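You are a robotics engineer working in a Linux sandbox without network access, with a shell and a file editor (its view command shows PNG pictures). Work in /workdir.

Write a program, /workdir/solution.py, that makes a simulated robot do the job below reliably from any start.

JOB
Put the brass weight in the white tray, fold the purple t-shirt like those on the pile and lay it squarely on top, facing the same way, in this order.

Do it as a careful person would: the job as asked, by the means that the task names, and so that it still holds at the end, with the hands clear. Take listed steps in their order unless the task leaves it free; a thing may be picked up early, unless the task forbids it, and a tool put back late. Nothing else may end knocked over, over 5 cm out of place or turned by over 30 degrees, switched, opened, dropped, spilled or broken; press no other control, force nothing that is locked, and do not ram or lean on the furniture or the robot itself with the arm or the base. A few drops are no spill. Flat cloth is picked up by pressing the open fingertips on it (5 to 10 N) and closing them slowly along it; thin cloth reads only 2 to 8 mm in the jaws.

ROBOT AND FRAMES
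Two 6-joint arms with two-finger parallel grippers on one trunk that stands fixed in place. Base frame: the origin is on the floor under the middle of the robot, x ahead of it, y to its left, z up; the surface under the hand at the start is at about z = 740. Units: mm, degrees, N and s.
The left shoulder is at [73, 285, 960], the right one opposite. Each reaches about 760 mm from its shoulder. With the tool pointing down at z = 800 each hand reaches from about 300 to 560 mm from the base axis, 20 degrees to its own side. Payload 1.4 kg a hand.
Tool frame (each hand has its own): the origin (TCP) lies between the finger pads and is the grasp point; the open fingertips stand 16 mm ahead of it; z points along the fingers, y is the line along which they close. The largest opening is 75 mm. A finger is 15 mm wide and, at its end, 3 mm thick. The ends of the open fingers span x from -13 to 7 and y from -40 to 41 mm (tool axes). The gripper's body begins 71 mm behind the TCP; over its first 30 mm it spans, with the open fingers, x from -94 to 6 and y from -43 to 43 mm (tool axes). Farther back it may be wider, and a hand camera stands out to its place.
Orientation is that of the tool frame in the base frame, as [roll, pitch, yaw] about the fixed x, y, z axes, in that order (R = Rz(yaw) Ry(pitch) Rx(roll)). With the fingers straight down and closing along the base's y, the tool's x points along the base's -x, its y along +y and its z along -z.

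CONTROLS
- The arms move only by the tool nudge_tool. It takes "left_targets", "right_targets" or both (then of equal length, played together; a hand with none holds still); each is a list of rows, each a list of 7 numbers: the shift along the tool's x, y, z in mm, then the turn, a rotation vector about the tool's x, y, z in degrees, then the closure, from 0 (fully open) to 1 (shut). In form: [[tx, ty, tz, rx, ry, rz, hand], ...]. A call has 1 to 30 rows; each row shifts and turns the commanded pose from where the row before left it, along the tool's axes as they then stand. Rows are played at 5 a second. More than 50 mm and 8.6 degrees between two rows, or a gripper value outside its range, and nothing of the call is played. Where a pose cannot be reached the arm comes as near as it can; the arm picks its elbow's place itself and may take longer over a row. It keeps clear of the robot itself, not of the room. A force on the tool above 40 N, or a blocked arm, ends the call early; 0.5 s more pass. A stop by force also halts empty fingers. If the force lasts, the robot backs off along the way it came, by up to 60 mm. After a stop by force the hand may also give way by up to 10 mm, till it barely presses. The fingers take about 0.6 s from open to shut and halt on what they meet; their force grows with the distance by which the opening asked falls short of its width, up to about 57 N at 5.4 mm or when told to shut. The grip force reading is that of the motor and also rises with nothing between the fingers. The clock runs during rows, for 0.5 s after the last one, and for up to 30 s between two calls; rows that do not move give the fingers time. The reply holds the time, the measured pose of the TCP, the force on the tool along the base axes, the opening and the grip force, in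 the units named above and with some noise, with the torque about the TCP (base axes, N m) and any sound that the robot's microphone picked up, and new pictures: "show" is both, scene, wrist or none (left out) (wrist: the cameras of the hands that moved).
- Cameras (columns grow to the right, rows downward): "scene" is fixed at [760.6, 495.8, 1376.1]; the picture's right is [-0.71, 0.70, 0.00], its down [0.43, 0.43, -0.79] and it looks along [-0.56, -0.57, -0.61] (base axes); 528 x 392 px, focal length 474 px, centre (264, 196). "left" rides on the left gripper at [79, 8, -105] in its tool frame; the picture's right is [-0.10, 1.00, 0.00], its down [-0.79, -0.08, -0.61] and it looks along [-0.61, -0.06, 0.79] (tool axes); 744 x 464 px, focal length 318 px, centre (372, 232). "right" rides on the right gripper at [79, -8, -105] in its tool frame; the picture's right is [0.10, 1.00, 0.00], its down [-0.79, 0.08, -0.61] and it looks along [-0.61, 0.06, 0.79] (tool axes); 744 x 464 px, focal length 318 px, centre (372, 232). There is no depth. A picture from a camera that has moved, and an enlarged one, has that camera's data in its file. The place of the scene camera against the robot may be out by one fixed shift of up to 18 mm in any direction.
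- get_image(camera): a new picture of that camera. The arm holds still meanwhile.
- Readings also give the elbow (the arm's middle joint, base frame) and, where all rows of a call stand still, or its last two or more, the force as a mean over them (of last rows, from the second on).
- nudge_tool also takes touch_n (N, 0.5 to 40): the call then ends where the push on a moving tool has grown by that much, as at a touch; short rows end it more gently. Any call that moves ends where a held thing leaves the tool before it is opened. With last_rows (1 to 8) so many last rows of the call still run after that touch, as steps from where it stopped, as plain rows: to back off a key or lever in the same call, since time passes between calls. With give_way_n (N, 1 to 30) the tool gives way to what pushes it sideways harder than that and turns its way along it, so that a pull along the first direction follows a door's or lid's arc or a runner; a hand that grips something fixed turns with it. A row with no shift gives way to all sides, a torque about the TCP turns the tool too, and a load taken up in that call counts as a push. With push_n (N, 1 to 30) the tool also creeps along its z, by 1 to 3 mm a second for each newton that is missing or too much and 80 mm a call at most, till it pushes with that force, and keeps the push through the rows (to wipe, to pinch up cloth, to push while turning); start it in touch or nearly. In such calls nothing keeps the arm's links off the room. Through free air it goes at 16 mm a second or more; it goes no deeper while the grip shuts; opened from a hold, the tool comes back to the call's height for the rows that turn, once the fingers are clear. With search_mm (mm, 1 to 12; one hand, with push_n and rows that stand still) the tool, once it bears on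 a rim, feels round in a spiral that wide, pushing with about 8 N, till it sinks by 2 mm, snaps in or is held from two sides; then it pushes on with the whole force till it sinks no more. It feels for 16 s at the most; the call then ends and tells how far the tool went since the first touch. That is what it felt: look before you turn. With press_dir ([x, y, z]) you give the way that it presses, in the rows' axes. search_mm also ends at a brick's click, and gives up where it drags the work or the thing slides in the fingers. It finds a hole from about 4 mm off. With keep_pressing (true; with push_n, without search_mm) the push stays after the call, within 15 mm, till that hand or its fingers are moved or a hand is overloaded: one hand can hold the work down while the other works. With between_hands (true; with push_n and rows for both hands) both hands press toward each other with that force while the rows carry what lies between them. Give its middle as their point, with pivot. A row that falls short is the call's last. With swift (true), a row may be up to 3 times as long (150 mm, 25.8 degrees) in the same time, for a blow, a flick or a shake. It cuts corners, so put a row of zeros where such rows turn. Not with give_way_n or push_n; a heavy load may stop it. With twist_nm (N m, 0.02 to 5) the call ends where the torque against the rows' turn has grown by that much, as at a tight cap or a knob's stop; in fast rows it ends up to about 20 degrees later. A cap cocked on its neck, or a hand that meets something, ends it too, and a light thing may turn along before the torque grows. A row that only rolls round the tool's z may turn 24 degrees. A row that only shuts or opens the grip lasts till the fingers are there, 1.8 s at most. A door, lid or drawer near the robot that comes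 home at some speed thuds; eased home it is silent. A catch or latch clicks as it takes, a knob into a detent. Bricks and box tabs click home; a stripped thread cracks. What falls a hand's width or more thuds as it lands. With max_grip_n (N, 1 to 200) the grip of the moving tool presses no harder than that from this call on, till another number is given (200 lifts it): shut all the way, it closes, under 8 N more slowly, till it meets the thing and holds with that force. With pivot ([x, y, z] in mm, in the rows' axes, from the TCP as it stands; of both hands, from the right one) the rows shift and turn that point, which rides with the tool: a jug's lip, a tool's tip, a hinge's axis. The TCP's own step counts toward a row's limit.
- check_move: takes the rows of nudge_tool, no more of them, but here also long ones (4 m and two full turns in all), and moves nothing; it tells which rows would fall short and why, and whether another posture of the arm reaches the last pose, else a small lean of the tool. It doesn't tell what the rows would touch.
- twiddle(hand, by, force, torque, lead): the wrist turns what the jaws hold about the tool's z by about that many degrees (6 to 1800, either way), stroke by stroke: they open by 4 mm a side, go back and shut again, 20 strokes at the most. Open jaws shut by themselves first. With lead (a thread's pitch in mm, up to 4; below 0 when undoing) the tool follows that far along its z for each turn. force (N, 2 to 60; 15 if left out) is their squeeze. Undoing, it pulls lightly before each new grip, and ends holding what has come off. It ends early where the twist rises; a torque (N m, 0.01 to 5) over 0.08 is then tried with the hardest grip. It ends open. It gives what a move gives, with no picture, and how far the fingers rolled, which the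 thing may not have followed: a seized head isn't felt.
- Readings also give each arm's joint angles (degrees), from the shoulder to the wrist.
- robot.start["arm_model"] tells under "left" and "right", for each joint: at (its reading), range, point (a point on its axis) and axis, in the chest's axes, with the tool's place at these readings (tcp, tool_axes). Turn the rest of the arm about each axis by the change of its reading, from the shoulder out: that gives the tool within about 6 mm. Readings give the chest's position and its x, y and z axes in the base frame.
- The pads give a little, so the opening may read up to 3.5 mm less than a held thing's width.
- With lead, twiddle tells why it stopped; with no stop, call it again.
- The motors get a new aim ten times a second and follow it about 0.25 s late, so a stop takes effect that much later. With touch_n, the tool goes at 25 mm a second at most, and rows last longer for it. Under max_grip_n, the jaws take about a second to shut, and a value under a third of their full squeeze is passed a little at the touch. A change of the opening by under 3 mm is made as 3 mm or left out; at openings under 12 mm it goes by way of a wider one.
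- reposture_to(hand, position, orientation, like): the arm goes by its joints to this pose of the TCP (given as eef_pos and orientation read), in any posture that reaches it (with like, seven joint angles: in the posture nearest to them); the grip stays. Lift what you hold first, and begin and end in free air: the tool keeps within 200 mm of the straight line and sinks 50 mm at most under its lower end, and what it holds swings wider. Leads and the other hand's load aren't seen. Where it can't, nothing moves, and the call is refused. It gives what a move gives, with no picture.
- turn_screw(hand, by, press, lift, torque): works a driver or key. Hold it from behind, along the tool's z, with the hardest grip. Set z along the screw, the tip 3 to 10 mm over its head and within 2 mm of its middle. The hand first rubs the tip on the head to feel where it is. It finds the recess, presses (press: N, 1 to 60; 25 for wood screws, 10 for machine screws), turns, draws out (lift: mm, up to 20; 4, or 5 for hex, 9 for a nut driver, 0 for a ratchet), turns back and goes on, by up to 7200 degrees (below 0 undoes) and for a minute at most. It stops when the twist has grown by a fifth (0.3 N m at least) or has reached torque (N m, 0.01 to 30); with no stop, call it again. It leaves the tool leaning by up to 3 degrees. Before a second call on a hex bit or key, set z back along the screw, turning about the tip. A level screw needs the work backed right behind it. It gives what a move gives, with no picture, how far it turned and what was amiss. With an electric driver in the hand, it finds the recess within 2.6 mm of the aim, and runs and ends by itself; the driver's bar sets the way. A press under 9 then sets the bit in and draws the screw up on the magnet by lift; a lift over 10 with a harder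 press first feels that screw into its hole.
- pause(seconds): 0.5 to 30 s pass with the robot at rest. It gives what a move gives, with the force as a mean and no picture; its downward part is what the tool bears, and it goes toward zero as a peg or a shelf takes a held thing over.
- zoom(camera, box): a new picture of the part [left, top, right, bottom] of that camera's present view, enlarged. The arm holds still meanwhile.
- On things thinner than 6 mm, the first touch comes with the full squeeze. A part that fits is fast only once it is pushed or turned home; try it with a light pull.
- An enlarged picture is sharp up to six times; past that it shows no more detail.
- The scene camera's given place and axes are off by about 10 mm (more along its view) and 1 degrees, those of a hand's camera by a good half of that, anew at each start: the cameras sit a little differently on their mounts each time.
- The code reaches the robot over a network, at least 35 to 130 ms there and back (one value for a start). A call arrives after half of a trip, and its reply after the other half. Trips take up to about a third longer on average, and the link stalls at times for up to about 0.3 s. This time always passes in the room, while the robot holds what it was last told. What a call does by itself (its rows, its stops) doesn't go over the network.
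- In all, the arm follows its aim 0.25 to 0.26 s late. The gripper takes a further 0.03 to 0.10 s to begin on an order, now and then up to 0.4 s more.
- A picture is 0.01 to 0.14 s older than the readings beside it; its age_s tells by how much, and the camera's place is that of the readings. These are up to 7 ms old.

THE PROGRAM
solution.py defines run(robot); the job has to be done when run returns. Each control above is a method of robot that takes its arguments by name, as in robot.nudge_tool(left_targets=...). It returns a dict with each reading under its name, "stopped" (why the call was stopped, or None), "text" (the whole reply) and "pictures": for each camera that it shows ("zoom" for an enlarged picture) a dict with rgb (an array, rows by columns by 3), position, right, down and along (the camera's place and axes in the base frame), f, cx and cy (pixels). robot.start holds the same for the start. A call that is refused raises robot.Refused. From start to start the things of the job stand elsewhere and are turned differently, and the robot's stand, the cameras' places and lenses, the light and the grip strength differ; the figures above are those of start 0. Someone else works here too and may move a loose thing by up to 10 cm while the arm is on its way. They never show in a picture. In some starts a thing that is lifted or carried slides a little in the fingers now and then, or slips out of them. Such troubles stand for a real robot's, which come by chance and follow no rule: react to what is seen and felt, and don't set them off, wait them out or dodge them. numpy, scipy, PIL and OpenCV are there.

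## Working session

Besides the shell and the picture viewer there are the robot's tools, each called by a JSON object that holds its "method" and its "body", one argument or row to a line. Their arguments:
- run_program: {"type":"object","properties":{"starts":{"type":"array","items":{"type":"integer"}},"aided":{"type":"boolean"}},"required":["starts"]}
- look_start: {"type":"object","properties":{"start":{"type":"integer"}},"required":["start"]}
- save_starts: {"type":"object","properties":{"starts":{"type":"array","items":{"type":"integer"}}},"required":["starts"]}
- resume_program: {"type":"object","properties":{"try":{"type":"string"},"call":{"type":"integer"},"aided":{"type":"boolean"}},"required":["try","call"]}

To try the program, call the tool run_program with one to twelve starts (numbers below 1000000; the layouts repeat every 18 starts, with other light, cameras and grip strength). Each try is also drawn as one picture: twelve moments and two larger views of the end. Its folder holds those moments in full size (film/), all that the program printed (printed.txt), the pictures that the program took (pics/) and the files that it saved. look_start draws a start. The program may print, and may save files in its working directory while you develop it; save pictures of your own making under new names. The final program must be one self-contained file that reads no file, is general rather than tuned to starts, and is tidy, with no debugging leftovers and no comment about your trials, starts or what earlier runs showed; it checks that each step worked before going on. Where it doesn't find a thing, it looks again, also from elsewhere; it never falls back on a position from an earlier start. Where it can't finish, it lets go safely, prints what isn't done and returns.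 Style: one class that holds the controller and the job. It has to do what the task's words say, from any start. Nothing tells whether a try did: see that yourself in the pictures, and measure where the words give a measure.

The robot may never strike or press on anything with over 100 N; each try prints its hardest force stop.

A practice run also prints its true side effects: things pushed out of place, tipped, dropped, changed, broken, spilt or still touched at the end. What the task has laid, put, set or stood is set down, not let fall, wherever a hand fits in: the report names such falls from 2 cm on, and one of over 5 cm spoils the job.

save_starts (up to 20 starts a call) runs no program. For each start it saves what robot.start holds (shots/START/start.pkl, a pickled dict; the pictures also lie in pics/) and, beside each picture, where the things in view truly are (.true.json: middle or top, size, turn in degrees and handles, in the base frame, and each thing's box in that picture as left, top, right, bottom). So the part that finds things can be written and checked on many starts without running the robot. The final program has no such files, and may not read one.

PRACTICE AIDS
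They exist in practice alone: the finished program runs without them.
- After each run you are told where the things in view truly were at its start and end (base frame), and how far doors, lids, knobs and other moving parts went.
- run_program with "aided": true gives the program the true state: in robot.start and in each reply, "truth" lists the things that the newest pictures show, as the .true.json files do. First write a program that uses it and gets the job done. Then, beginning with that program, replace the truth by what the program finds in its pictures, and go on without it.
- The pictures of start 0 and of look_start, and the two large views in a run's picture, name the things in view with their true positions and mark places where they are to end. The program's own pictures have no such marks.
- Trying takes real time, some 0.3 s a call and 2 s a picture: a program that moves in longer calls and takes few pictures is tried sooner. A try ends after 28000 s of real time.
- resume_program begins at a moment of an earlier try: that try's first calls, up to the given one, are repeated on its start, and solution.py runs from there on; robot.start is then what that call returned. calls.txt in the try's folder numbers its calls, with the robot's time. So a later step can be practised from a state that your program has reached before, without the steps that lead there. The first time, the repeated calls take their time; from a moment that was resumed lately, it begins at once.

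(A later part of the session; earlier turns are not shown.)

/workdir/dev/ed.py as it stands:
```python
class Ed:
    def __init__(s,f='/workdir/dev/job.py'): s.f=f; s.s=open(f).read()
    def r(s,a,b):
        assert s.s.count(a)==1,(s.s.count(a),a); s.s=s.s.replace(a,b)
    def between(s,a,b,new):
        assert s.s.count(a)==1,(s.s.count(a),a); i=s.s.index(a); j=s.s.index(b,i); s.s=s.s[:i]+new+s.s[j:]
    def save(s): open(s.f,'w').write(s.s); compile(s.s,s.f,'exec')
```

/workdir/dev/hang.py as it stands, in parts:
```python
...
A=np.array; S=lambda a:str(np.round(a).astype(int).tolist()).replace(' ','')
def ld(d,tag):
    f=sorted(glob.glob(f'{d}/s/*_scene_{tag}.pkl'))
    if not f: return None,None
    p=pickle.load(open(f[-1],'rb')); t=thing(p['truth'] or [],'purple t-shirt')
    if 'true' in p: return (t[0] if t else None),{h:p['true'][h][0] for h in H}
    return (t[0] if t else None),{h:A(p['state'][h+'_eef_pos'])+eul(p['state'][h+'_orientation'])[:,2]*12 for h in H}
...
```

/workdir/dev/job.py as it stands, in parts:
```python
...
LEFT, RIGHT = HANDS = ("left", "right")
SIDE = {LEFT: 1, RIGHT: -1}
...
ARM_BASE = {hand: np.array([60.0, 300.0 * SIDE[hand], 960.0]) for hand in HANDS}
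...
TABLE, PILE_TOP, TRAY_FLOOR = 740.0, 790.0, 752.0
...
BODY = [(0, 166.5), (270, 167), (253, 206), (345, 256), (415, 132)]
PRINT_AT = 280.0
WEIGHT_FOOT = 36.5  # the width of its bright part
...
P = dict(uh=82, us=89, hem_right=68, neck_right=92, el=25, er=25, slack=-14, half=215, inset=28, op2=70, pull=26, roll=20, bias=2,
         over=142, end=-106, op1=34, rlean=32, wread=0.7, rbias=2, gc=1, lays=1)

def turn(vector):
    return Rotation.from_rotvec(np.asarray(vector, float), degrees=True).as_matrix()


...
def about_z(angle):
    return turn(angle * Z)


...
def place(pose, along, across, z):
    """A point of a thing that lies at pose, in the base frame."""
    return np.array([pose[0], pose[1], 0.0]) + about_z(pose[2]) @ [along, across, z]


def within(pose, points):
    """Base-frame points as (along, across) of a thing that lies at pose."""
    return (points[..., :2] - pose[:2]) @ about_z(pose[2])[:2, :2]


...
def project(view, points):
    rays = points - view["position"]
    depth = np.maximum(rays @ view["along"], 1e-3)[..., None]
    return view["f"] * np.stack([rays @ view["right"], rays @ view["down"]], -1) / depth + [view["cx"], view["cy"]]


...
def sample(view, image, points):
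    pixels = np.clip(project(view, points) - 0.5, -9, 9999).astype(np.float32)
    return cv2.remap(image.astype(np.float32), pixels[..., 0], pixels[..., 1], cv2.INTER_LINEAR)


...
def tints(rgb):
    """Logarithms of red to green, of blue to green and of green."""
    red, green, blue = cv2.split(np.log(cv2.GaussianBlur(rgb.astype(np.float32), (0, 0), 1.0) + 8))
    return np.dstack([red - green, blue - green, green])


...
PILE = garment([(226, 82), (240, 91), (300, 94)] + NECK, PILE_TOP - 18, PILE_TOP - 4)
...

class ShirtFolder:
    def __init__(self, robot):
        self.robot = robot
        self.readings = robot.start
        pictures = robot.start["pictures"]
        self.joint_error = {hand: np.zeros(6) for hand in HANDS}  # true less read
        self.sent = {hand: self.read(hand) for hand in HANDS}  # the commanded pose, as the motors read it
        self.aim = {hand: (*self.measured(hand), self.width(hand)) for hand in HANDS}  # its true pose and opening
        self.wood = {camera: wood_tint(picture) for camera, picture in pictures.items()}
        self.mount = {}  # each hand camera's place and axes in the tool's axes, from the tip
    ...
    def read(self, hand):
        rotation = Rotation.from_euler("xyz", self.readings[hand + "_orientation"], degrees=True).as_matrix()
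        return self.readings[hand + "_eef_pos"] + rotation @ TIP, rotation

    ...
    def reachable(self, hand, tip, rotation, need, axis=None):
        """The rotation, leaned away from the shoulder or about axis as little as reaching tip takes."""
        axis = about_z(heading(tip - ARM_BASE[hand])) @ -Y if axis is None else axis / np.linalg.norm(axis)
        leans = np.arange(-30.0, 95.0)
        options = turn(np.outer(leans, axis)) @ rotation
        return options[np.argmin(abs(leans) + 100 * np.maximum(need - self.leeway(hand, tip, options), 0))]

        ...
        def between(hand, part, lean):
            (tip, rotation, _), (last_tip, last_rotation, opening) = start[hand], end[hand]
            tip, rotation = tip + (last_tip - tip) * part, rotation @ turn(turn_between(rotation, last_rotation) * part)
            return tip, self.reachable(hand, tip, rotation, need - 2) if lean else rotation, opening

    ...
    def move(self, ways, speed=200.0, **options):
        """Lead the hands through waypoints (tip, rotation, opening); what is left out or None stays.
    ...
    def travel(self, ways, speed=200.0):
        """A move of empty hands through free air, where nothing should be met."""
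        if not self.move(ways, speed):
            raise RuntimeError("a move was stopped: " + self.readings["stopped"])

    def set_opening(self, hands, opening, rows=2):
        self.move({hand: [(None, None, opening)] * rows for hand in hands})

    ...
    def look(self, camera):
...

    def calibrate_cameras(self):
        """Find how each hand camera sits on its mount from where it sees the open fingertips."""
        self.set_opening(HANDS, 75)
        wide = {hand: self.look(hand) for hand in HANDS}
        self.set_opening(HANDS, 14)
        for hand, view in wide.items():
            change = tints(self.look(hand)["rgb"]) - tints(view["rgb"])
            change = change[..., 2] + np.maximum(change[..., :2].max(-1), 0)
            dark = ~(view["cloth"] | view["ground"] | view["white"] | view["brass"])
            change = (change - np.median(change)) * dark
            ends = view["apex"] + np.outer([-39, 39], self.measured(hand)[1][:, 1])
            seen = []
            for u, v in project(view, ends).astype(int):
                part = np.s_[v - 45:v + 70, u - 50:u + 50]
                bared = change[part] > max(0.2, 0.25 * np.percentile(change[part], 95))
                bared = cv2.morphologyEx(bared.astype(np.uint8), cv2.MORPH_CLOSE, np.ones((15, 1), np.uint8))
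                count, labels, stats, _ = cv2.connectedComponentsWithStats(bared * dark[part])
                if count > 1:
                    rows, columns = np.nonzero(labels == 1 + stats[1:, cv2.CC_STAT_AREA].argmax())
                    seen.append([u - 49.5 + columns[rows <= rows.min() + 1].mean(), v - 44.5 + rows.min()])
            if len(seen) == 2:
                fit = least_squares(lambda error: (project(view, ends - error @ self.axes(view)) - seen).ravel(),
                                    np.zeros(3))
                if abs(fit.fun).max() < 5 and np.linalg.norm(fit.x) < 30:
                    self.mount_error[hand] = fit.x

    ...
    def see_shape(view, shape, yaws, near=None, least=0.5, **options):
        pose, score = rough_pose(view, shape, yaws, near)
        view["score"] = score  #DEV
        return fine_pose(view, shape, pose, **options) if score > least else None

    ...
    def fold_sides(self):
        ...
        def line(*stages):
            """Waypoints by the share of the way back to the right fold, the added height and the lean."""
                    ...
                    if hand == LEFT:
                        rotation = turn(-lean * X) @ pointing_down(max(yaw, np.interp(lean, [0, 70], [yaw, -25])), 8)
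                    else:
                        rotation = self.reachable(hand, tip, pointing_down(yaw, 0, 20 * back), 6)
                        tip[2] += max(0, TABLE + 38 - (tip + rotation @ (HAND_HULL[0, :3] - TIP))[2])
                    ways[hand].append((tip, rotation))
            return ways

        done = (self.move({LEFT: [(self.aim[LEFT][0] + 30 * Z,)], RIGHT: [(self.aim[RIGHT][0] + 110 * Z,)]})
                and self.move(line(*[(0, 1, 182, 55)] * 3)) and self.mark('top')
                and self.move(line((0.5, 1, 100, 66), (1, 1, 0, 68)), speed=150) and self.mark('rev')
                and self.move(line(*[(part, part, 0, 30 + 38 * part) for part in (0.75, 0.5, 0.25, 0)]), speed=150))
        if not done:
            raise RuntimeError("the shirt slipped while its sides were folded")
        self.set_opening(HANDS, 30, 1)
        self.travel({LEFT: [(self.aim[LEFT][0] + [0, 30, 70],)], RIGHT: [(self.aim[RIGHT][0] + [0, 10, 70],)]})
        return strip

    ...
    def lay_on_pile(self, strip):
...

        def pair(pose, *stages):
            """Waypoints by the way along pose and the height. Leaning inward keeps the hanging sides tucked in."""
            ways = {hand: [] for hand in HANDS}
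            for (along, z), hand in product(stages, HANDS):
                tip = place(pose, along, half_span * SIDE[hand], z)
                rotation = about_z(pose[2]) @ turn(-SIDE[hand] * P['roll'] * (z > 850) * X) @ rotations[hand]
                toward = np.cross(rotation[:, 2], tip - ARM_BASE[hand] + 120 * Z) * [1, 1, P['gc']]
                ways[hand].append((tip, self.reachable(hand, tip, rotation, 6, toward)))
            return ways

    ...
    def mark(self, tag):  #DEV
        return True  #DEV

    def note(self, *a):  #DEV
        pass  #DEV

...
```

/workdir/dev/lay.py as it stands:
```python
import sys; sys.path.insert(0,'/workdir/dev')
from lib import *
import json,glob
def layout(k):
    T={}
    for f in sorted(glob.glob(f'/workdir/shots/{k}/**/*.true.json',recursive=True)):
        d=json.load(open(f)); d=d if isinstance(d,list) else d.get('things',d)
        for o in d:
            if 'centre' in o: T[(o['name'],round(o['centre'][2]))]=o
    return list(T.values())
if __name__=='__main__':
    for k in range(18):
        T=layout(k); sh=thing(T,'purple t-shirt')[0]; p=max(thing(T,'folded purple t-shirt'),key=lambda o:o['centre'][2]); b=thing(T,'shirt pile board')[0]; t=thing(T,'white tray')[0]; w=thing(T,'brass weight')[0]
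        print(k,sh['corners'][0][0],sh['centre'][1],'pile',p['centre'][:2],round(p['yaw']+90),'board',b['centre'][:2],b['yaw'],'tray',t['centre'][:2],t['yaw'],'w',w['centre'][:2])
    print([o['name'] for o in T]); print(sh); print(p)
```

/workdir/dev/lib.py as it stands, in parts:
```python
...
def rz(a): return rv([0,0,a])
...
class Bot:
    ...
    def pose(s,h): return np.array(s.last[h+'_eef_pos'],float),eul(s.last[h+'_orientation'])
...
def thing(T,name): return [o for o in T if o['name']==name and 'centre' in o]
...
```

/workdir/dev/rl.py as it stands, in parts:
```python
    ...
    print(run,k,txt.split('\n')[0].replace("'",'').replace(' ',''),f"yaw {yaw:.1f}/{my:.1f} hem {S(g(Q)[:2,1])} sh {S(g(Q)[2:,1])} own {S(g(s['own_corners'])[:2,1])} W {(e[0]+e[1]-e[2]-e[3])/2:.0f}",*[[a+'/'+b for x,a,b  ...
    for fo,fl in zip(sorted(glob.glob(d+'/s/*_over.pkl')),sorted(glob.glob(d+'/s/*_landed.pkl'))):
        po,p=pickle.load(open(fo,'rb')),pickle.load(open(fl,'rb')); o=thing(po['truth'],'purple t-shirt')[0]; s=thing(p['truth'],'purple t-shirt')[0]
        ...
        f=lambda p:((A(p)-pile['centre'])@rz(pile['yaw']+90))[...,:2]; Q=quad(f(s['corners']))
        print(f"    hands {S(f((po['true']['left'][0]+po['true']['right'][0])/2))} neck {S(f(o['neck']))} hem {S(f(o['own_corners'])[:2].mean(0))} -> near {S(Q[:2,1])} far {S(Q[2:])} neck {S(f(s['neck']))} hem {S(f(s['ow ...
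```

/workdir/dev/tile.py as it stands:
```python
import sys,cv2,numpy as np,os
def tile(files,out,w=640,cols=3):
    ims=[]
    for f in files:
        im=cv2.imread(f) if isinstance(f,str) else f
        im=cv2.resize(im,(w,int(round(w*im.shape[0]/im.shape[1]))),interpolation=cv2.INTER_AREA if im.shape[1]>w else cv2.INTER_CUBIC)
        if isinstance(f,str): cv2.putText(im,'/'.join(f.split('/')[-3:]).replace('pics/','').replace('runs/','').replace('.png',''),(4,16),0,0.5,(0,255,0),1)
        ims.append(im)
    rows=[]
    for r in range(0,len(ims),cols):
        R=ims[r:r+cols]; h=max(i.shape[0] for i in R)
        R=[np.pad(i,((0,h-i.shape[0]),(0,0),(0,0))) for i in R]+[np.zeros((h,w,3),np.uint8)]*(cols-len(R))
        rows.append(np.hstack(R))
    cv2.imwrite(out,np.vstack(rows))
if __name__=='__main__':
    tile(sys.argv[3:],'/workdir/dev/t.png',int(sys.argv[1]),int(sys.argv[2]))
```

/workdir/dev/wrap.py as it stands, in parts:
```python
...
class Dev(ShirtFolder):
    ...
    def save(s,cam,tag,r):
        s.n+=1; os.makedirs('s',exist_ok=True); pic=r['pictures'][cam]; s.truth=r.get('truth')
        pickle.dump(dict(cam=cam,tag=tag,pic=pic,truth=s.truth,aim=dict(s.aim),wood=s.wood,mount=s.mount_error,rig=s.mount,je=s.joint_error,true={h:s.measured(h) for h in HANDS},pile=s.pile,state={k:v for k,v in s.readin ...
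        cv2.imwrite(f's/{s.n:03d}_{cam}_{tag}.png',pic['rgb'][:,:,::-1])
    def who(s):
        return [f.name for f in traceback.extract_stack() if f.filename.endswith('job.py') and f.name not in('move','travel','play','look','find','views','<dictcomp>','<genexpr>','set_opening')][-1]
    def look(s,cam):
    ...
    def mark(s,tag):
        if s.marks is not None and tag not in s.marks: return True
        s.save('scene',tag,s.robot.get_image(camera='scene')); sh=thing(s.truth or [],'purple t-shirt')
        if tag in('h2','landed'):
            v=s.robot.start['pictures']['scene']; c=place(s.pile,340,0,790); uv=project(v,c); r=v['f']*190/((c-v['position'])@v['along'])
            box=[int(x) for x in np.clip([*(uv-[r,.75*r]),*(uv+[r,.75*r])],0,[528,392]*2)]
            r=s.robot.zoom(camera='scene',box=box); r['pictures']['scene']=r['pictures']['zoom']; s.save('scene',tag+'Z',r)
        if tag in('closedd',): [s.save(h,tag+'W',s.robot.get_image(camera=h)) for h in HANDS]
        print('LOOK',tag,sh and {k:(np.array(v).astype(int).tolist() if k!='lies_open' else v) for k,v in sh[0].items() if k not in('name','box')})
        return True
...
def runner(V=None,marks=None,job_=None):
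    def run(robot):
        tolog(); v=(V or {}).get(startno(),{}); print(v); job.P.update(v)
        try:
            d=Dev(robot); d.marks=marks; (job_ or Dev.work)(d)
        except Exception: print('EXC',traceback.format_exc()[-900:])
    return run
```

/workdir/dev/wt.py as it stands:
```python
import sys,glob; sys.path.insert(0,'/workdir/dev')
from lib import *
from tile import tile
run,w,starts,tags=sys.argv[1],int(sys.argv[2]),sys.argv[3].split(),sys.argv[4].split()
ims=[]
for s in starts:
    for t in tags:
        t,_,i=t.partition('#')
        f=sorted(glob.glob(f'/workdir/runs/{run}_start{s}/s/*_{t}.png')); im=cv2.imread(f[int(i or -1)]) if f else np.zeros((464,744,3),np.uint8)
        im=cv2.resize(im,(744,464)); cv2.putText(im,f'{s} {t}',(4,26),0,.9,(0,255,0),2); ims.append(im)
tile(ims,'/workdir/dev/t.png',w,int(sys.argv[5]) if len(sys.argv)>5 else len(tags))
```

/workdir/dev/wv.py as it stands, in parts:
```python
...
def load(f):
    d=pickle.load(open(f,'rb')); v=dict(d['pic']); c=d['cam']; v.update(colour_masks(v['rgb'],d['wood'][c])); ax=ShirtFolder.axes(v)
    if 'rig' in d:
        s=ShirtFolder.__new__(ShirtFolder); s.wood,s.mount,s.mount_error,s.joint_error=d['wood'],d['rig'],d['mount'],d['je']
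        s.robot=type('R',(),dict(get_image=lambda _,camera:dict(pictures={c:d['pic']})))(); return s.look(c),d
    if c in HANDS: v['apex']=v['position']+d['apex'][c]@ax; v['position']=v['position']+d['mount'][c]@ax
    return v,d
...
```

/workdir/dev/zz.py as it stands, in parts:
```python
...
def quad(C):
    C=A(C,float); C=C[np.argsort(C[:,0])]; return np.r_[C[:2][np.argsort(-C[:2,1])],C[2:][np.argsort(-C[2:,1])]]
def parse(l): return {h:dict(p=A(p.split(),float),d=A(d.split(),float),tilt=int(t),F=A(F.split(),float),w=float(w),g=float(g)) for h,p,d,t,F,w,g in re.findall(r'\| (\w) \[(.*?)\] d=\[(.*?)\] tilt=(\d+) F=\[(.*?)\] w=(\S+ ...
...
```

View /workdir/dev/t.png

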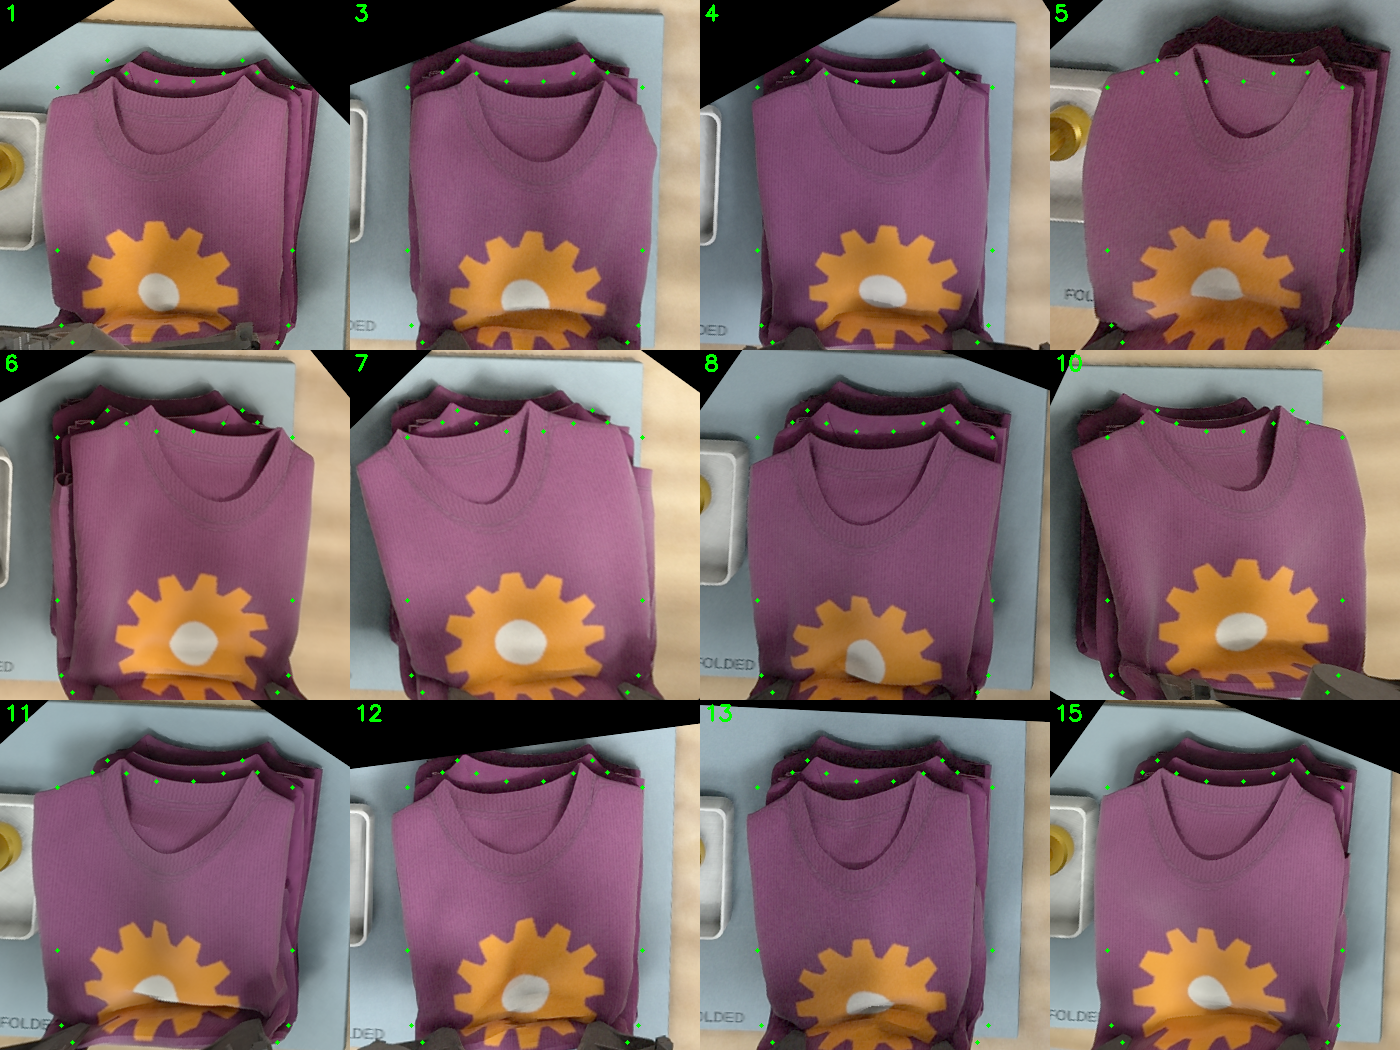

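```bash
cd /workdir; cat > dev/collar.py <<'E'
import sys,time; sys.path.insert(0,'/workdir/dev')
from wv import *
from lay import layout
def collar_place(view, pile, z0=0, dz=14):
    light = tints(view["rgb"])[..., 2]
    arc = np.radians(np.linspace(-88, 88, 40))
    middles = np.mgrid[405:485:2, -70:71:2].reshape(2, -1).T
    best = (-np.inf,)
    for depth, twist in product((54, 61, 68), (-6, 0, 6)):
        turns = turn(np.outer(pile[2] + twist + np.degrees(middles[:, 1] / 220), Z))
        outer, inner = (sample(view, light, (np.c_[middles, 0 * middles[:, 0]] @ about_z(pile[2]).T + place(pile, 0, 0, PILE_TOP+z0))[:, None]
                               + np.c_[-(depth + by) * np.cos(arc), (52 + by) * np.sin(arc), dz * np.cos(arc)] @ turns.transpose(0, 2, 1))
                        for by in (2, -2))
        score = np.clip(outer - inner, -0.1, 0.25).mean(1)
        best = max(best, (score.max(), *middles[score.argmax()]))
    return best
if __name__=='__main__':
  D=[]
  for run in sys.argv[1].split(','):
   for d in sorted(glob.glob(f'/workdir/runs/{run}_start*'),key=lambda d:int(d.split('start')[-1])):
    k=int(d.split('start')[-1]); v0,d0=load(glob.glob(d+'/s/*scene_closed.pkl')[0]); P0=d0['pile']; p=ShirtFolder.see_shape(v0,PILE,[P0[2]],P0)
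    pl=max(thing(layout(k%18),'folded purple t-shirt'),key=lambda o:o['centre'][2]); T=np.r_[pl['centre'][:2],pl['yaw']+90]
    for f in sorted(glob.glob(d+'/s/*_landedZ.pkl')):
        v,dd=load(f); D.append((k,v,p,within(T,np.array(thing(dd['truth'],'purple t-shirt')[0]['neck']))))
  for z0,dz in((0,14),(-6,14),(-6,20)):
    t=time.time(); R=np.array([[k,*collar_place(v,p,z0,dz),*n] for k,v,p,n in D]); E=R[:,2:4]-R[:,4:6]
    print(z0,dz,E.mean(0),E.std(0),abs(E-E.mean(0)).max(0),'score',R[:,1].min().round(3),R[:,1].mean().round(3),round((time.time()-t)/len(D),2)); print('  ',E[:,1].round().astype(int))
E
python dev/collar.py 025
```

```text
0 14 [355.9  -0.7] [5.8 5.2] [15.1 11.5] score 0.125 0.175 0.24
   [ -1  -1   1  -5  -4  -5  -6  -3  -5  -9   2  -8 -10 -12 -11   0   1  -1   0  -1   2   6   9   0  -1   1   0   0   1   3   8   9   4   2   3   5]
-6 14 [353.6  -0.3] [5.9 6.5] [16.9 16.1] score 0.127 0.175 0.26
   [  3   3   5  -5  -4  -3  -8 -11  -5   5   6  -2 -16 -12 -15  -4  -1  -3   0   1   4   0  -5  -4   3   5   4   2   1   3  10   7   6   4   9   7]
-6 20 [354.8   0. ] [5.9 6. ] [16.  12.4] score 0.126 0.186 0.3
   [  5   1   3  -5  -6  -5  -2  -7  -5 -11   4  -6 -12 -12 -11  -2  -3  -3   0   3   2   6   7   6   1   5   2   2   1   1  10   9   4   4   7   7]
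```

```bash
cd /workdir; cat > /tmp/e.py <<'E'
import sys; sys.path.insert(0,'/workdir/dev')
from ed import Ed
e=Ed()
e.r('''class ShirtFolder:
''','''def collar_offset(view, pile):
    """How far the topmost neckline lies ahead and to the left of the pile's own, or None if it isn't seen."""
    light = tints(view["rgb"])[..., 2]
    arc = np.radians(np.linspace(-88, 88, 40))
    offsets = np.mgrid[-46:33:2, -70:71:2, :1].reshape(3, -1).T
    middles = place(pile, COLLAR_AT, 0, PILE_TOP) + offsets[:, None] @ about_z(pile[2]).T
    best = (-np.inf,)
    for depth, twist in product((54, 61, 68), (-6, 0, 6)):
        turns = turn(np.outer(pile[2] + twist + np.degrees(offsets[:, 1] / 220), -Z))
        band, shadow = (sample(view, light, middles + np.c_[-(depth + by) * np.cos(arc), (52 + by) * np.sin(arc),
                                                            14 * np.cos(arc)] @ turns) for by in (2, -2))
        contrast = np.clip(band - shadow, -0.1, 0.25).mean(1)
        best = max(best, (contrast.max(), *offsets[contrast.argmax(), :2]))
    return np.array(best[1:], float) if best[0] > 0.08 else None


class ShirtFolder:
''')
e.r("PRINT_AT = 280.0","PRINT_AT, COLLAR_AT = 280.0, 452.0")
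e.r('''    def calibrate_cameras(self):''','''    def look_closely(self, point):
        """An enlarged view of the scene around a point."""
        scene = self.robot.start["pictures"]["scene"]
        half = scene["f"] * np.array([190, 145]) / ((point - scene["position"]) @ scene["along"])
        box = np.clip(project(scene, point) + [-half, half], 0, scene["rgb"].shape[1::-1]).astype(int)
        return self.robot.zoom(camera="scene", box=box.ravel().tolist())["pictures"]["zoom"]

    def calibrate_cameras(self):''')
e.between("        def pair(pose, *stages):","        self.set_opening(HANDS, 30, 1)\n        back",'''        seen_pile = self.see_shape(self.look("scene"), PILE, [pile[2]], self.pile)

        def pair(pose, *stages, twist=0.0):
            """Waypoints by the place in pose's frame. Leaning inward keeps the hanging sides tucked in."""
            ways = {hand: [] for hand in HANDS}
            facing = about_z(pose[2] + twist)
            for (along, across, z), hand in product(stages, HANDS):
                tip = place(pose, along, across, z) + half_span * SIDE[hand] * facing[:, 1]
                rotation = facing @ turn(-SIDE[hand] * P['roll'] * (z > 850) * X) @ rotations[hand]
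                toward = np.cross(rotation[:, 2], tip - ARM_BASE[hand] + 120 * Z)
                ways[hand].append((tip, self.reachable(hand, tip, rotation, 6, toward)))
            return ways

        beyond = np.linalg.norm(place(pile, P['over'], -half_span, PILE_TOP + 215) - ARM_BASE[RIGHT]) - 735
        over = P['over'] - np.clip(beyond, 0, 35)
        self.carry(pair(middle, (0, 0, TABLE + 120), (0, 0, TABLE + 296)), 150)
        end, aside, twist = P['end'], 0.0, 0.0
        for attempt in range(len(P['lays']) + 1):
            self.carry(pair(pile, (over - 15, aside, PILE_TOP + 255), *[(over, aside, PILE_TOP + 215)] * 6, twist=twist), 160)
            self.mark('over')  #DEV
            self.carry(pair(pile, (100, aside, PILE_TOP + 185), (-10, aside / 2, PILE_TOP + 110),
                            (end, 0, PILE_TOP + 26), twist=twist), 120)
            self.mark('landed')  #DEV
            offset = None if seen_pile is None else collar_offset(self.look_closely(place(seen_pile, 370, 0, PILE_TOP)), seen_pile)
            self.note('collar', offset, 'twist', round(twist, 1), 'aside', round(aside), 'end', round(end))  #DEV
            if attempt == len(P['lays']):
                break
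            twist, aside = P['lays'][attempt]
            self.carry(pair(pile, (-10, 0, PILE_TOP + 115), (90, 0, PILE_TOP + 200)), 120)
''')
e.r(", gc=1, lays=1)",", lays=[])")
e.r('''    def set_opening(self''','''    def carry(self, ways, speed=200.0):
        """A move with the shirt in the hands."""
        if not (self.move(ways, speed) and all(map(self.holds, ways))):
            raise RuntimeError("the shirt caught on something or slipped")

    def set_opening(self''')
e.between("        done = (self.move({LEFT: [(self.aim[LEFT][0] + 30 * Z,)]","        self.set_opening(HANDS, 30, 1)\n        self.travel({LEFT",'''        self.carry({LEFT: [(self.aim[LEFT][0] + 30 * Z,)], RIGHT: [(self.aim[RIGHT][0] + 110 * Z,)]})
        self.carry(line(*[(0, 1, 182, 55)] * 3))
        self.carry(line((0.5, 1, 100, 66), (1, 1, 0, 68)), 150)
        self.carry(line(*[(part, part, 0, 30 + 38 * part) for part in (0.75, 0.5, 0.25, 0)]), 150)
''')
e.save()
s=open('/workdir/dev/wrap.py').read().replace("'move','travel',","'move','travel','carry',").replace("tag in('h2','landed')","tag in('landed',)")
open('/workdir/dev/wrap.py','w').write(s)
s=open('/workdir/dev/rl.py').read()
s=s.replace("for fo,fl in zip(","for co,fo,fl in zip(re.findall('NOTE collar (.*)',txt),").replace('''print(f"    hands {S(f((po['true']['left'][0]+po['true']['right'][0])/2))} neck {S(f(o['neck']))} hem {S(f(o['own_corners'])[:2].mean(0))} -> near {S(Q[:2,1])}''','''print(f"    {' '.join(co.split())} -> near {S(Q[:2])}''')
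open('/workdir/dev/rl.py','w').write(s)
E
python /tmp/e.py; cat > solution.py <<'E'
import sys; sys.path.insert(0,'/workdir/dev')
from wrap import runner
run=runner({k:dict(lays=[(10,0),(-10,0),(0,-20),(-7,-15)]) for k in range(2000)},marks=('strip','closed','over','landed','end'))
E
python -c "import solution"; grep -n "def lay_on_pile" -A48 dev/job.py | tail -14
```

```text
1004-            twist, aside = P['lays'][attempt]
1005-            self.carry(pair(pile, (-10, 0, PILE_TOP + 115), (90, 0, PILE_TOP + 200)), 120)
1006-        self.set_opening(HANDS, 30, 1)
1007-        back = about_z(pile[2]) @ -X
1008-        self.travel({hand: [(tip - 25 * rotation[:, 2] + 10 * back,), (tip + [-20, 40 * SIDE[hand], 90],)]
1009-                     for hand, (tip, rotation, _) in self.aim.items()})
1010-
1011-    def check_pile(self):
1012-        self.travel({LEFT: [(place(self.pile, 260, 150, PILE_TOP + 160), pointing_down(-30, 15), 75),
1013-                            (place(self.pile, 250, 0, PILE_TOP + 160), pointing_down(self.pile[2], -12))],
1014-                     RIGHT: [(place(self.pile, 260, -200, PILE_TOP + 160), pointing_down(40, 20), 75),
1015-                             (np.array([330, -350, TABLE + 200]), pointing_down(0))]})
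1016-        self.mark('end')
1017-        self.look(LEFT)
```

{"method": "run_program", "body": {
  "starts": [7,6,9,14,5,16],
  "aided": true
}}

```text
start 7: the program ran to its end; ended at 172 s after 124 calls; force stops 0; side effects: none; picture: runs/026_start7/film.png
truly, at the start (base frame, mm): brass weight middle [277.0, -24.0, 757.0], turned 107.0 degrees; white tray top [347.0, 320.0, 752.0], turned 90.0 degrees; purple t-shirt middle [429.0, -255.0, 742.0], its own corners (two of the hem, then the upper outer ends) [[198.0, -88.0, 742.0], [198.0, -421.0, 742.0], [544.0, -507.0, 743.0], [544.0, -3.0, 743.0]], the middle of its top edge [632.0, -255.0, 742.0], 100% lying open; folded purple t-shirt middle [344.0, 147.0, 779.0], turned -88.0 degrees; folded purple t-shirt middle [354.0, 152.0, 758.0], turned -91.0 degrees; shirt pile board middle [340.0, 202.0, 744.0], turned -90.0 degrees; white tray middle [347.0, 320.0, 759.0], turned -90.0 degrees
truly, at the end (base frame, mm): brass weight middle [354.0, 321.0, 769.0], turned 164.0 degrees; white tray top [347.0, 320.0, 752.0], turned 90.0 degrees; purple t-shirt middle [323.0, 142.0, 802.0], its own corners (two of the hem, then the upper outer ends) [[399.0, 153.0, 802.0], [410.0, 115.0, 801.0], [388.0, 150.0, 805.0], [399.0, 120.0, 809.0]], the middle of its top edge [429.0, 111.0, 791.0], 29% lying open; folded purple t-shirt middle [344.0, 147.0, 779.0], turned -88.0 degrees; folded purple t-shirt middle [354.0, 152.0, 758.0], turned -91.0 degrees; shirt pile board middle [340.0, 202.0, 744.0], turned -90.0 degrees; white tray middle [347.0, 320.0, 759.0], turned -90.0 degrees

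start 6: the program ran to its end; ended at 163 s after 120 calls; force stops 0; side effects: none; picture: runs/026_start6/film.png
truly, at the start (base frame, mm): brass weight middle [300.0, -155.0, 757.0], turned 108.0 degrees; white tray top [461.0, 235.0, 752.0], turned 93.0 degrees; purple t-shirt middle [479.0, -355.0, 742.0], its own corners (two of the hem, then the upper outer ends) [[248.0, -188.0, 742.0], [248.0, -521.0, 742.0], [594.0, -607.0, 743.0], [594.0, -103.0, 743.0]], the middle of its top edge [682.0, -355.0, 742.0], 100% lying open; folded purple t-shirt middle [464.0, 62.0, 779.0], turned -86.0 degrees; folded purple t-shirt middle [477.0, 69.0, 758.0], turned -89.0 degrees; shirt pile board middle [459.0, 117.0, 744.0], turned -87.0 degrees; white tray middle [461.0, 235.0, 759.0], turned -87.0 degrees
truly, at the end (base frame, mm): brass weight middle [467.0, 232.0, 769.0], turned 158.0 degrees; white tray top [461.0, 235.0, 752.0], turned 93.0 degrees; purple t-shirt middle [447.0, 54.0, 802.0], its own corners (two of the hem, then the upper outer ends) [[528.0, 90.0, 795.0], [522.0, 5.0, 793.0], [518.0, 69.0, 797.0], [513.0, 16.0, 809.0]], the middle of its top edge [559.0, 40.0, 791.0], 31% lying open; folded purple t-shirt middle [465.0, 62.0, 779.0], turned -86.0 degrees; folded purple t-shirt middle [477.0, 69.0, 758.0], turned -88.0 degrees; shirt pile board middle [459.0, 117.0, 744.0], turned -87.0 degrees; white tray middle [461.0, 235.0, 759.0], turned -87.0 degrees

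start 9: the program ran to its end; ended at 160 s after 126 calls; force stops 0; side effects: none; picture: runs/026_start9/film.png
truly, at the start (base frame, mm): brass weight middle [387.0, -109.0, 757.0], turned 84.0 degrees; white tray top [380.0, 245.0, 752.0], turned 89.0 degrees; purple t-shirt middle [479.0, -305.0, 742.0], its own corners (two of the hem, then the upper outer ends) [[248.0, -138.0, 742.0], [248.0, -471.0, 742.0], [594.0, -557.0, 743.0], [594.0, -53.0, 743.0]], the middle of its top edge [682.0, -305.0, 742.0], 100% lying open; folded purple t-shirt middle [373.0, 72.0, 779.0], turned -89.0 degrees; folded purple t-shirt middle [383.0, 76.0, 758.0], turned -92.0 degrees; shirt pile board middle [370.0, 127.0, 744.0], turned -91.0 degrees; white tray middle [380.0, 245.0, 759.0], turned -91.0 degrees
truly, at the end (base frame, mm): brass weight middle [383.0, 248.0, 769.0], turned 127.0 degrees; white tray top [380.0, 245.0, 752.0], turned 89.0 degrees; purple t-shirt middle [359.0, 76.0, 802.0], its own corners (two of the hem, then the upper outer ends) [[440.0, 101.0, 800.0], [454.0, 23.0, 796.0], [424.0, 85.0, 800.0], [418.0, 40.0, 811.0]], the middle of its top edge [467.0, 53.0, 792.0], 29% lying open; folded purple t-shirt middle [374.0, 74.0, 779.0], turned -90.0 degrees; folded purple t-shirt middle [385.0, 77.0, 758.0], turned -92.0 degrees; shirt pile board middle [370.0, 127.0, 744.0], turned -91.0 degrees; white tray middle [380.0, 245.0, 759.0], turned -91.0 degrees

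start 14: the program ran to its end; ended at 169 s after 123 calls; force stops 0; side effects: none; picture: runs/026_start14/film.png
truly, at the start (base frame, mm): brass weight middle [244.0, -25.0, 757.0], turned 96.0 degrees; white tray top [434.0, 233.0, 752.0], turned 98.0 degrees; purple t-shirt middle [479.0, -355.0, 742.0], its own corners (two of the hem, then the upper outer ends) [[248.0, -188.0, 742.0], [248.0, -521.0, 742.0], [594.0, -607.0, 743.0], [594.0, -103.0, 743.0]], the middle of its top edge [682.0, -355.0, 742.0], 100% lying open; folded purple t-shirt middle [453.0, 62.0, 779.0], turned -81.0 degrees; folded purple t-shirt middle [464.0, 73.0, 758.0], turned -83.0 degrees; shirt pile board middle [442.0, 115.0, 744.0], turned -82.0 degrees; white tray middle [434.0, 233.0, 759.0], turned -82.0 degrees
truly, at the end (base frame, mm): brass weight middle [439.0, 229.0, 769.0], turned 144.0 degrees; white tray top [434.0, 233.0, 752.0], turned 98.0 degrees; purple t-shirt middle [434.0, 57.0, 803.0], its own corners (two of the hem, then the upper outer ends) [[495.0, 73.0, 808.0], [519.0, 46.0, 799.0], [475.0, 66.0, 801.0], [514.0, 23.0, 805.0]], the middle of its top edge [543.0, 58.0, 791.0], 27% lying open; folded purple t-shirt middle [453.0, 62.0, 779.0], turned -80.0 degrees; folded purple t-shirt middle [465.0, 73.0, 758.0], turned -83.0 degrees; shirt pile board middle [442.0, 115.0, 744.0], turned -82.0 degrees; white tray middle [434.0, 233.0, 759.0], turned -82.0 degrees

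start 5: the program ran to its end; ended at 174 s after 128 calls; force stops 0; side effects: none; picture: runs/026_start5/film.png
truly, at the start (base frame, mm): brass weight middle [386.0, -4.0, 757.0], turned 71.0 degrees; white tray top [494.0, 400.0, 752.0], turned 86.0 degrees; purple t-shirt middle [579.0, -205.0, 742.0], its own corners (two of the hem, then the upper outer ends) [[348.0, -38.0, 742.0], [348.0, -371.0, 742.0], [694.0, -457.0, 743.0], [694.0, 48.0, 743.0]], the middle of its top edge [782.0, -205.0, 742.0], 100% lying open; folded purple t-shirt middle [476.0, 228.0, 779.0], turned -93.0 degrees; folded purple t-shirt middle [486.0, 228.0, 758.0], turned -96.0 degrees; shirt pile board middle [477.0, 283.0, 744.0], turned -94.0 degrees; white tray middle [494.0, 400.0, 759.0], turned -94.0 degrees
truly, at the end (base frame, mm): brass weight middle [502.0, 401.0, 769.0], turned 130.0 degrees; white tray top [494.0, 400.0, 752.0], turned 86.0 degrees; purple t-shirt middle [466.0, 223.0, 802.0], its own corners (two of the hem, then the upper outer ends) [[545.0, 266.0, 801.0], [560.0, 183.0, 794.0], [535.0, 234.0, 794.0], [523.0, 184.0, 806.0]], the middle of its top edge [577.0, 192.0, 791.0], 30% lying open; folded purple t-shirt middle [476.0, 228.0, 779.0], turned -93.0 degrees; folded purple t-shirt middle [486.0, 228.0, 758.0], turned -96.0 degrees; shirt pile board middle [477.0, 283.0, 744.0], turned -94.0 degrees; white tray middle [494.0, 400.0, 759.0], turned -94.0 degrees

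start 16: the program ran to its end; ended at 176 s after 127 calls; force stops 0; side effects: none; picture: runs/026_start16/film.png
truly, at the start (base frame, mm): brass weight middle [306.0, -137.0, 757.0], turned 93.0 degrees; white tray top [413.0, 226.0, 752.0], turned 80.0 degrees; purple t-shirt middle [479.0, -355.0, 742.0], its own corners (two of the hem, then the upper outer ends) [[248.0, -188.0, 742.0], [248.0, -521.0, 742.0], [594.0, -607.0, 743.0], [594.0, -103.0, 743.0]], the middle of its top edge [682.0, -355.0, 742.0], 100% lying open; folded purple t-shirt middle [377.0, 57.0, 779.0], turned -99.0 degrees; folded purple t-shirt middle [387.0, 53.0, 758.0], turned -101.0 degrees; shirt pile board middle [384.0, 111.0, 744.0], turned -100.0 degrees; white tray middle [413.0, 226.0, 759.0], turned -100.0 degrees
truly, at the end (base frame, mm): brass weight middle [421.0, 227.0, 769.0], turned 145.0 degrees; white tray top [413.0, 226.0, 752.0], turned 80.0 degrees; purple t-shirt middle [349.0, 57.0, 802.0], its own corners (two of the hem, then the upper outer ends) [[443.0, 61.0, 798.0], [424.0, 3.0, 801.0], [408.0, 38.0, 795.0], [399.0, -1.0, 816.0]], the middle of its top edge [454.0, 38.0, 791.0], 27% lying open; folded purple t-shirt middle [378.0, 57.0, 779.0], turned -98.0 degrees; folded purple t-shirt middle [388.0, 53.0, 758.0], turned -101.0 degrees; shirt pile board middle [384.0, 111.0, 744.0], turned -100.0 degrees; white tray middle [413.0, 226.0, 759.0], turned -100.0 degrees
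```

```bash
cd /workdir; python dev/rl.py 026 | sed 's/{lays[^}]*}//'; python dev/ev.py 026 e | grep END
```

```text
026 5  yaw 2.8/2.5 hem [104,-89] sh [87,-72] own [48,-27] W 181 2.2/32 2.2/29 skew -0.2 [ 5.6 -1.1]  
    [ 0. -16.] twist 0.0 aside 0 end -106 -> near [[-98,93],[-93,-91]] far [[82,99],[96,-86]] neck [96,-7] hem [[50,50],[75,-3]]
    [ 2. 14.] twist 10 aside 0 end -106 -> near [[-111,93],[-77,-89]] far [[70,118],[99,-77]] neck [97,12] hem [[47,82],[86,2]]
    [ -8. -36.] twist -10 aside 0 end -106 -> near [[-81,93],[-103,-93]] far [[96,85],[77,-120]] neck [99,-33] hem [[67,55],[75,-29]]
    [ -2. -14.] twist 0 aside -20 end -106 -> near [[-95,93],[-89,-93]] far [[89,98],[87,-111]] neck [101,-12] hem [[60,53],[75,-24]]
    [ 4. -36.] twist -7 aside -15 end -106 -> near [[-82,92],[-97,-94]] far [[94,89],[78,-128]] neck [103,-31] hem [[67,43],[86,-40]]
026 6  yaw 2.0/1.7 hem [96,-91] sh [85,-80] own [38,-35] W 183 2.3/31 2.3/27 skew -3.7 [0.3 4.3] blind 
    [ -2. -10.] twist 0.0 aside 0 end -106 -> near [[-104,93],[-107,-92]] far [[82,102],[84,-91]] neck [91,-4] hem [[54,29],[49,-25]]
    [-2. 24.] twist 10 aside 0 end -106 -> near [[-119,91],[-89,-91]] far [[65,121],[100,-62]] neck [91,27] hem [[52,53],[69,-8]]
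    [ -6. -44.] twist -10 aside 0 end -106 -> near [[-89,95],[-123,-83]] far [[99,76],[72,-112]] neck [89,-33] hem [[62,21],[39,-46]]
    [ -2. -20.] twist 0 aside -20 end -106 -> near [[-104,94],[-105,-91]] far [[86,96],[84,-102]] neck [92,-13] hem [[50,25],[55,-34]]
    [ -2. -38.] twist -7 aside -15 end -106 -> near [[-96,94],[-115,-89]] far [[94,82],[72,-117]] neck [92,-30] hem [[64,24],[52,-61]]
026 7  yaw 2.5/2.2 hem [90,-84] sh [86,-81] own [31,-45] W 173 -2.3/32 -2.3/21 skew -3.9 [-0.6 -4.1]  
    [-10. -18.] twist 0.0 aside 0 end -106 -> near [[-102,98],[-96,-78]] far [[82,104],[76,-107]] neck [92,-12] hem [[47,37],[76,-14]]
    [-8. 6.] twist 10 aside 0 end -106 -> near [[-117,93],[-86,-80]] far [[65,123],[91,-88]] neck [87,9] hem [[41,35],[77,-9]]
    [-16. -54.] twist -10 aside 0 end -106 -> near [[-87,97],[-111,-77]] far [[94,87],[52,-128]] neck [84,-41] hem [[55,11],[67,-33]]
    [ -6. -28.] twist 0 aside -20 end -106 -> near [[-100,98],[-94,-78]] far [[81,108],[67,-120]] neck [88,-20] hem [[59,21],[75,-16]]
    [-18. -50.] twist -7 aside -15 end -106 -> near [[-93,98],[-111,-77]] far [[91,91],[58,-118]] neck [83,-39] hem [[54,4],[65,-34]]
026 9  yaw 1.5/2.3 hem [83,-99] sh [71,-87] own [36,-49] W 179 -1.2/32 -1.2/33 skew -1.6 [-1.5 -0.9]  ['ENDED short []']
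    [-4. 8.] twist 0.0 aside 0 end -106 -> near [[-98,102],[-92,-83]] far [[84,109],[93,-81]] neck [96,10] hem [[69,57],[81,-12]]
    [-2. 36.] twist 10 aside 0 end -106 -> near [[-115,96],[-80,-83]] far [[63,122],[99,-67]] neck [92,34] hem [[58,70],[83,-1]]
    [ -8. -26.] twist -10 aside 0 end -106 -> near [[-82,103],[-109,-81]] far [[94,89],[70,-109]] neck [91,-22] hem [[73,26],[75,-39]]
    [-6. -2.] twist 0 aside -20 end -106 -> near [[-96,102],[-95,-82]] far [[79,110],[81,-99]] neck [94,1] hem [[67,41],[84,-34]]
    [ -6. -26.] twist -7 aside -15 end -106 -> near [[-85,104],[-104,-80]] far [[94,90],[66,-114]] neck [93,-21] hem [[66,28],[80,-51]]
026 14  yaw 1.8/1.0 hem [90,-86] sh [85,-81] own [22,-17] W 170 -2.3/27 -2.3/27 skew 1.3 [-1.6 -3.1]  
    [-16. -6.] twist 0.0 aside 0 end -106 -> near [[-102,84],[-109,-79]] far [[79,99],[84,-84]] neck [85,5] hem [[42,23],[53,-4]]
    [-14. 20.] twist 10 aside 0 end -106 -> near [[-116,81],[-94,-81]] far [[55,125],[91,-63]] neck [83,22] hem [[59,42],[71,13]]
    [-10. -32.] twist -10 aside 0 end -106 -> near [[-88,85],[-121,-74]] far [[91,85],[75,-100]] neck [84,-20] hem [[43,4],[62,-25]]
    [-8. -2.] twist 0 aside -20 end -106 -> near [[-100,84],[-107,-80]] far [[78,107],[84,-87]] neck [89,0] hem [[44,18],[64,-14]]
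    [ -8. -28.] twist -7 aside -15 end -106 -> near [[-89,87],[-118,-76]] far [[91,89],[77,-98]] neck [88,-20] hem [[43,4],[62,-27]]
026 16  yaw -3.0/-3.9 hem [93,-85] sh [88,-80] own [34,-14] W 176 -1.6/29 -1.6/31 skew -5.5 [-3.4  0.3]  
    [-8. 16.] twist 0.0 aside 0 end -106 -> near [[-107,92],[-104,-84]] far [[66,111],[91,-61]] neck [82,19] hem [[54,14],[45,-16]]
    [-12. 40.] twist 10 aside 0 end -106 -> near [[-121,88],[-91,-86]] far [[52,123],[93,-47]] neck [79,41] hem [[49,27],[56,-7]]
    [-10. -18.] twist -10 aside 0 end -106 -> near [[-96,92],[-120,-85]] far [[82,86],[77,-91]] neck [81,-12] hem [[49,2],[46,-39]]
    [-8. 10.] twist 0 aside -20 end -106 -> near [[-108,91],[-105,-86]] far [[66,110],[84,-75]] neck [83,13] hem [[61,21],[58,-36]]
    [-10. -16.] twist -7 aside -15 end -106 -> near [[-97,93],[-117,-84]] far [[80,90],[77,-89]] neck [77,-9] hem [[64,12],[53,-47]]
  END near [[-94,89],[-113,-93]] far [[96,88],[78,-128]] W 182>216 neck [103,-31] hem [[67,42],[86,-41]] top 827 open 0.3
  END near [[-108,96],[-129,-88]] far [[95,83],[74,-116]] W 184>199 neck [92,-29] hem [[65,24],[53,-61]] top 823 open 0.31
  END near [[-105,98],[-130,-74]] far [[91,91],[89,-92]] W 171>183 neck [84,-39] hem [[55,4],[65,-34]] top 827 open 0.29
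026 9 L9 {lays:[(10,0),(-10,0),(0,-20),(-7,-15)]}  ['ENDED short []'] 
  END near [[-103,102],[-118,-80]] far [[94,90],[66,-115]] W 182>205 neck [93,-21] hem [[66,27],[80,-51]] top 824 open 0.29
  END near [[-108,85],[-137,-71]] far [[91,89],[78,-99]] W 156>188 neck [88,-20] hem [[43,4],[62,-27]] top 825 open 0.27
  END near [[-118,90],[-132,-87]] far [[80,90],[78,-88]] W 178>178 neck [78,-8] hem [[64,13],[53,-47]] top 828 open 0.27
```

```bash
cd /workdir; cat > /tmp/a.py <<'E'
import sys,glob,re; sys.path.insert(0,'/workdir/dev')
from zz import *
Ls=[]
for d in sorted(glob.glob('/workdir/runs/0*_start*')):
    try: e,_=ld(d,'end')
    except Exception: continue
    if not e or e['lies_open']>.33: continue
    k=int(d.split('start')[-1].split('_')[0]); pile=max(thing(layout(k%18),'folded purple t-shirt'),key=lambda o:o['centre'][2]); f=lambda p:((A(p)-pile['centre'])@rz(pile['yaw']+90))[...,:2]
    Q=quad(f(e['corners'])); L=np.linalg.norm(f(e['neck'])-Q[:2].mean(0)); Ls.append((d[14:17],L))
    if d[14:17]>='024':
        s,_=ld(d,'strip'); txt=open(d+'/log.txt').read().split('\n'); i=max(j for j,l in enumerate(txt) if l.startswith('pinch')); pr={}
        for l in txt[:i]:
            if l.startswith('press'): pr.update(parse(l))
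        c,_=ld(d,'closed'); Qs=quad(s['corners']); dd=Qs[2]+Qs[3]-Qs[0]-Qs[1]; g=lambda p:((A(p)-s['neck'])@rz(np.degrees(np.arctan2(dd[1],dd[0]))))[...,:2]; D=(g(quad(c['corners']))-g(Qs))[:,0]
        print(d[14:],'pinch',S([g(pr[h]['p'])[0] for h in 'lr']),'hem',S(g(Qs)[:2,0]),'L',S(L),'drag sh',S(D[2:]),'hem',S(D[:2]))
import collections
for r in sorted({r for r,_ in Ls}): print(r,sorted(int(L) for q,L in Ls if q==r))
E
python /tmp/a.py; python dev/wt.py 024 744 "0 16" "left_closedW right_closedW" 2
```

```text
024_start0 pinch [-216,-212] hem [-420,-423] L 211 drag sh [-23,-18] hem [31,36]
024_start11 pinch [-208,-217] hem [-421,-428] L 204 drag sh [-20,-30] hem [29,31]
024_start14 pinch [-214,-210] hem [-415,-414] L 213 drag sh [-8,-26] hem [42,31]
024_start16 pinch [-220,-220] hem [-418,-402] L 208 drag sh [-11,-29] hem [42,35]
024_start17 pinch [-218,-219] hem [-413,-401] L 208 drag sh [-24,-25] hem [31,35]
024_start2 pinch [-215,-215] hem [-419,-418] L 210 drag sh [-21,-22] hem [30,29]
024_start3 pinch [-222,-219] hem [-415,-405] L 209 drag sh [-16,-31] hem [32,34]
024_start4 pinch [-213,-217] hem [-416,-407] L 210 drag sh [-14,-28] hem [37,41]
024_start5 pinch [-211,-213] hem [-419,-426] L 208 drag sh [-23,-31] hem [38,37]
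025_start1 pinch [-211,-215] hem [-422,-409] L 204 drag sh [-31,-19] hem [36,41]
025_start10 pinch [-219,-221] hem [-423,-426] L 211 drag sh [-24,-25] hem [37,30]
025_start11 pinch [-207,-212] hem [-421,-421] L 207 drag sh [-25,-28] hem [31,34]
025_start12 pinch [-216,-219] hem [-418,-398] L 200 drag sh [-27,-22] hem [36,42]
025_start13 pinch [-220,-220] hem [-420,-404] L 211 drag sh [-30,-26] hem [37,28]
025_start15 pinch [-219,-222] hem [-420,-418] L 215 drag sh [-21,-35] hem [29,33]
025_start3 pinch [-217,-218] hem [-421,-421] L 204 drag sh [-12,-26] hem [42,41]
025_start4 pinch [-214,-221] hem [-418,-418] L 208 drag sh [-15,-28] hem [31,35]
025_start5 pinch [-212,-216] hem [-424,-425] L 214 drag sh [-17,-29] hem [47,32]
025_start6 pinch [-212,-210] hem [-422,-425] L 213 drag sh [-9,-35] hem [31,37]
025_start7 pinch [-212,-215] hem [-410,-401] L 209 drag sh [-33,-9] hem [29,36]
025_start8 pinch [-215,-214] hem [-424,-419] L 203 drag sh [-30,-33] hem [37,33]
026_start14 pinch [-212,-216] hem [-420,-424] L 212 drag sh [-16,-21] hem [38,42]
026_start16 pinch [-221,-219] hem [-420,-421] L 203 drag sh [-29,-22] hem [33,44]
026_start5 pinch [-214,-217] hem [-422,-419] L 208 drag sh [-25,-37] hem [36,32]
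026_start6 pinch [-217,-215] hem [-419,-412] L 213 drag sh [-31,-27] hem [29,31]
026_start7 pinch [-216,-215] hem [-421,-401] L 207 drag sh [-26,-29] hem [33,28]
026_start9 pinch [-213,-211] hem [-425,-408] L 206 drag sh [-20,-21] hem [33,29]
006 [129, 133, 186, 188]
008 [128, 184, 231]
009 [98, 210]
010 [163]
011 [196, 200, 200, 203, 204, 204, 205, 208]
012 [165, 195, 198, 201, 202, 207]
013 [194, 201, 205, 206, 209, 217]
015 [209]
016 [209, 209, 210, 210, 212, 217]
017 [203, 205, 205, 206, 212, 212, 215, 218]
018 [200, 201, 205, 207, 209, 209, 209, 210, 211, 211, 222, 248]
019 [202, 210, 211, 214, 214, 219, 220]
024 [204, 207, 207, 208, 209, 209, 210, 210, 212]
025 [200, 202, 203, 204, 206, 207, 209, 211, 211, 212, 213, 215]
026 [203, 206, 207, 208, 212, 213]
```

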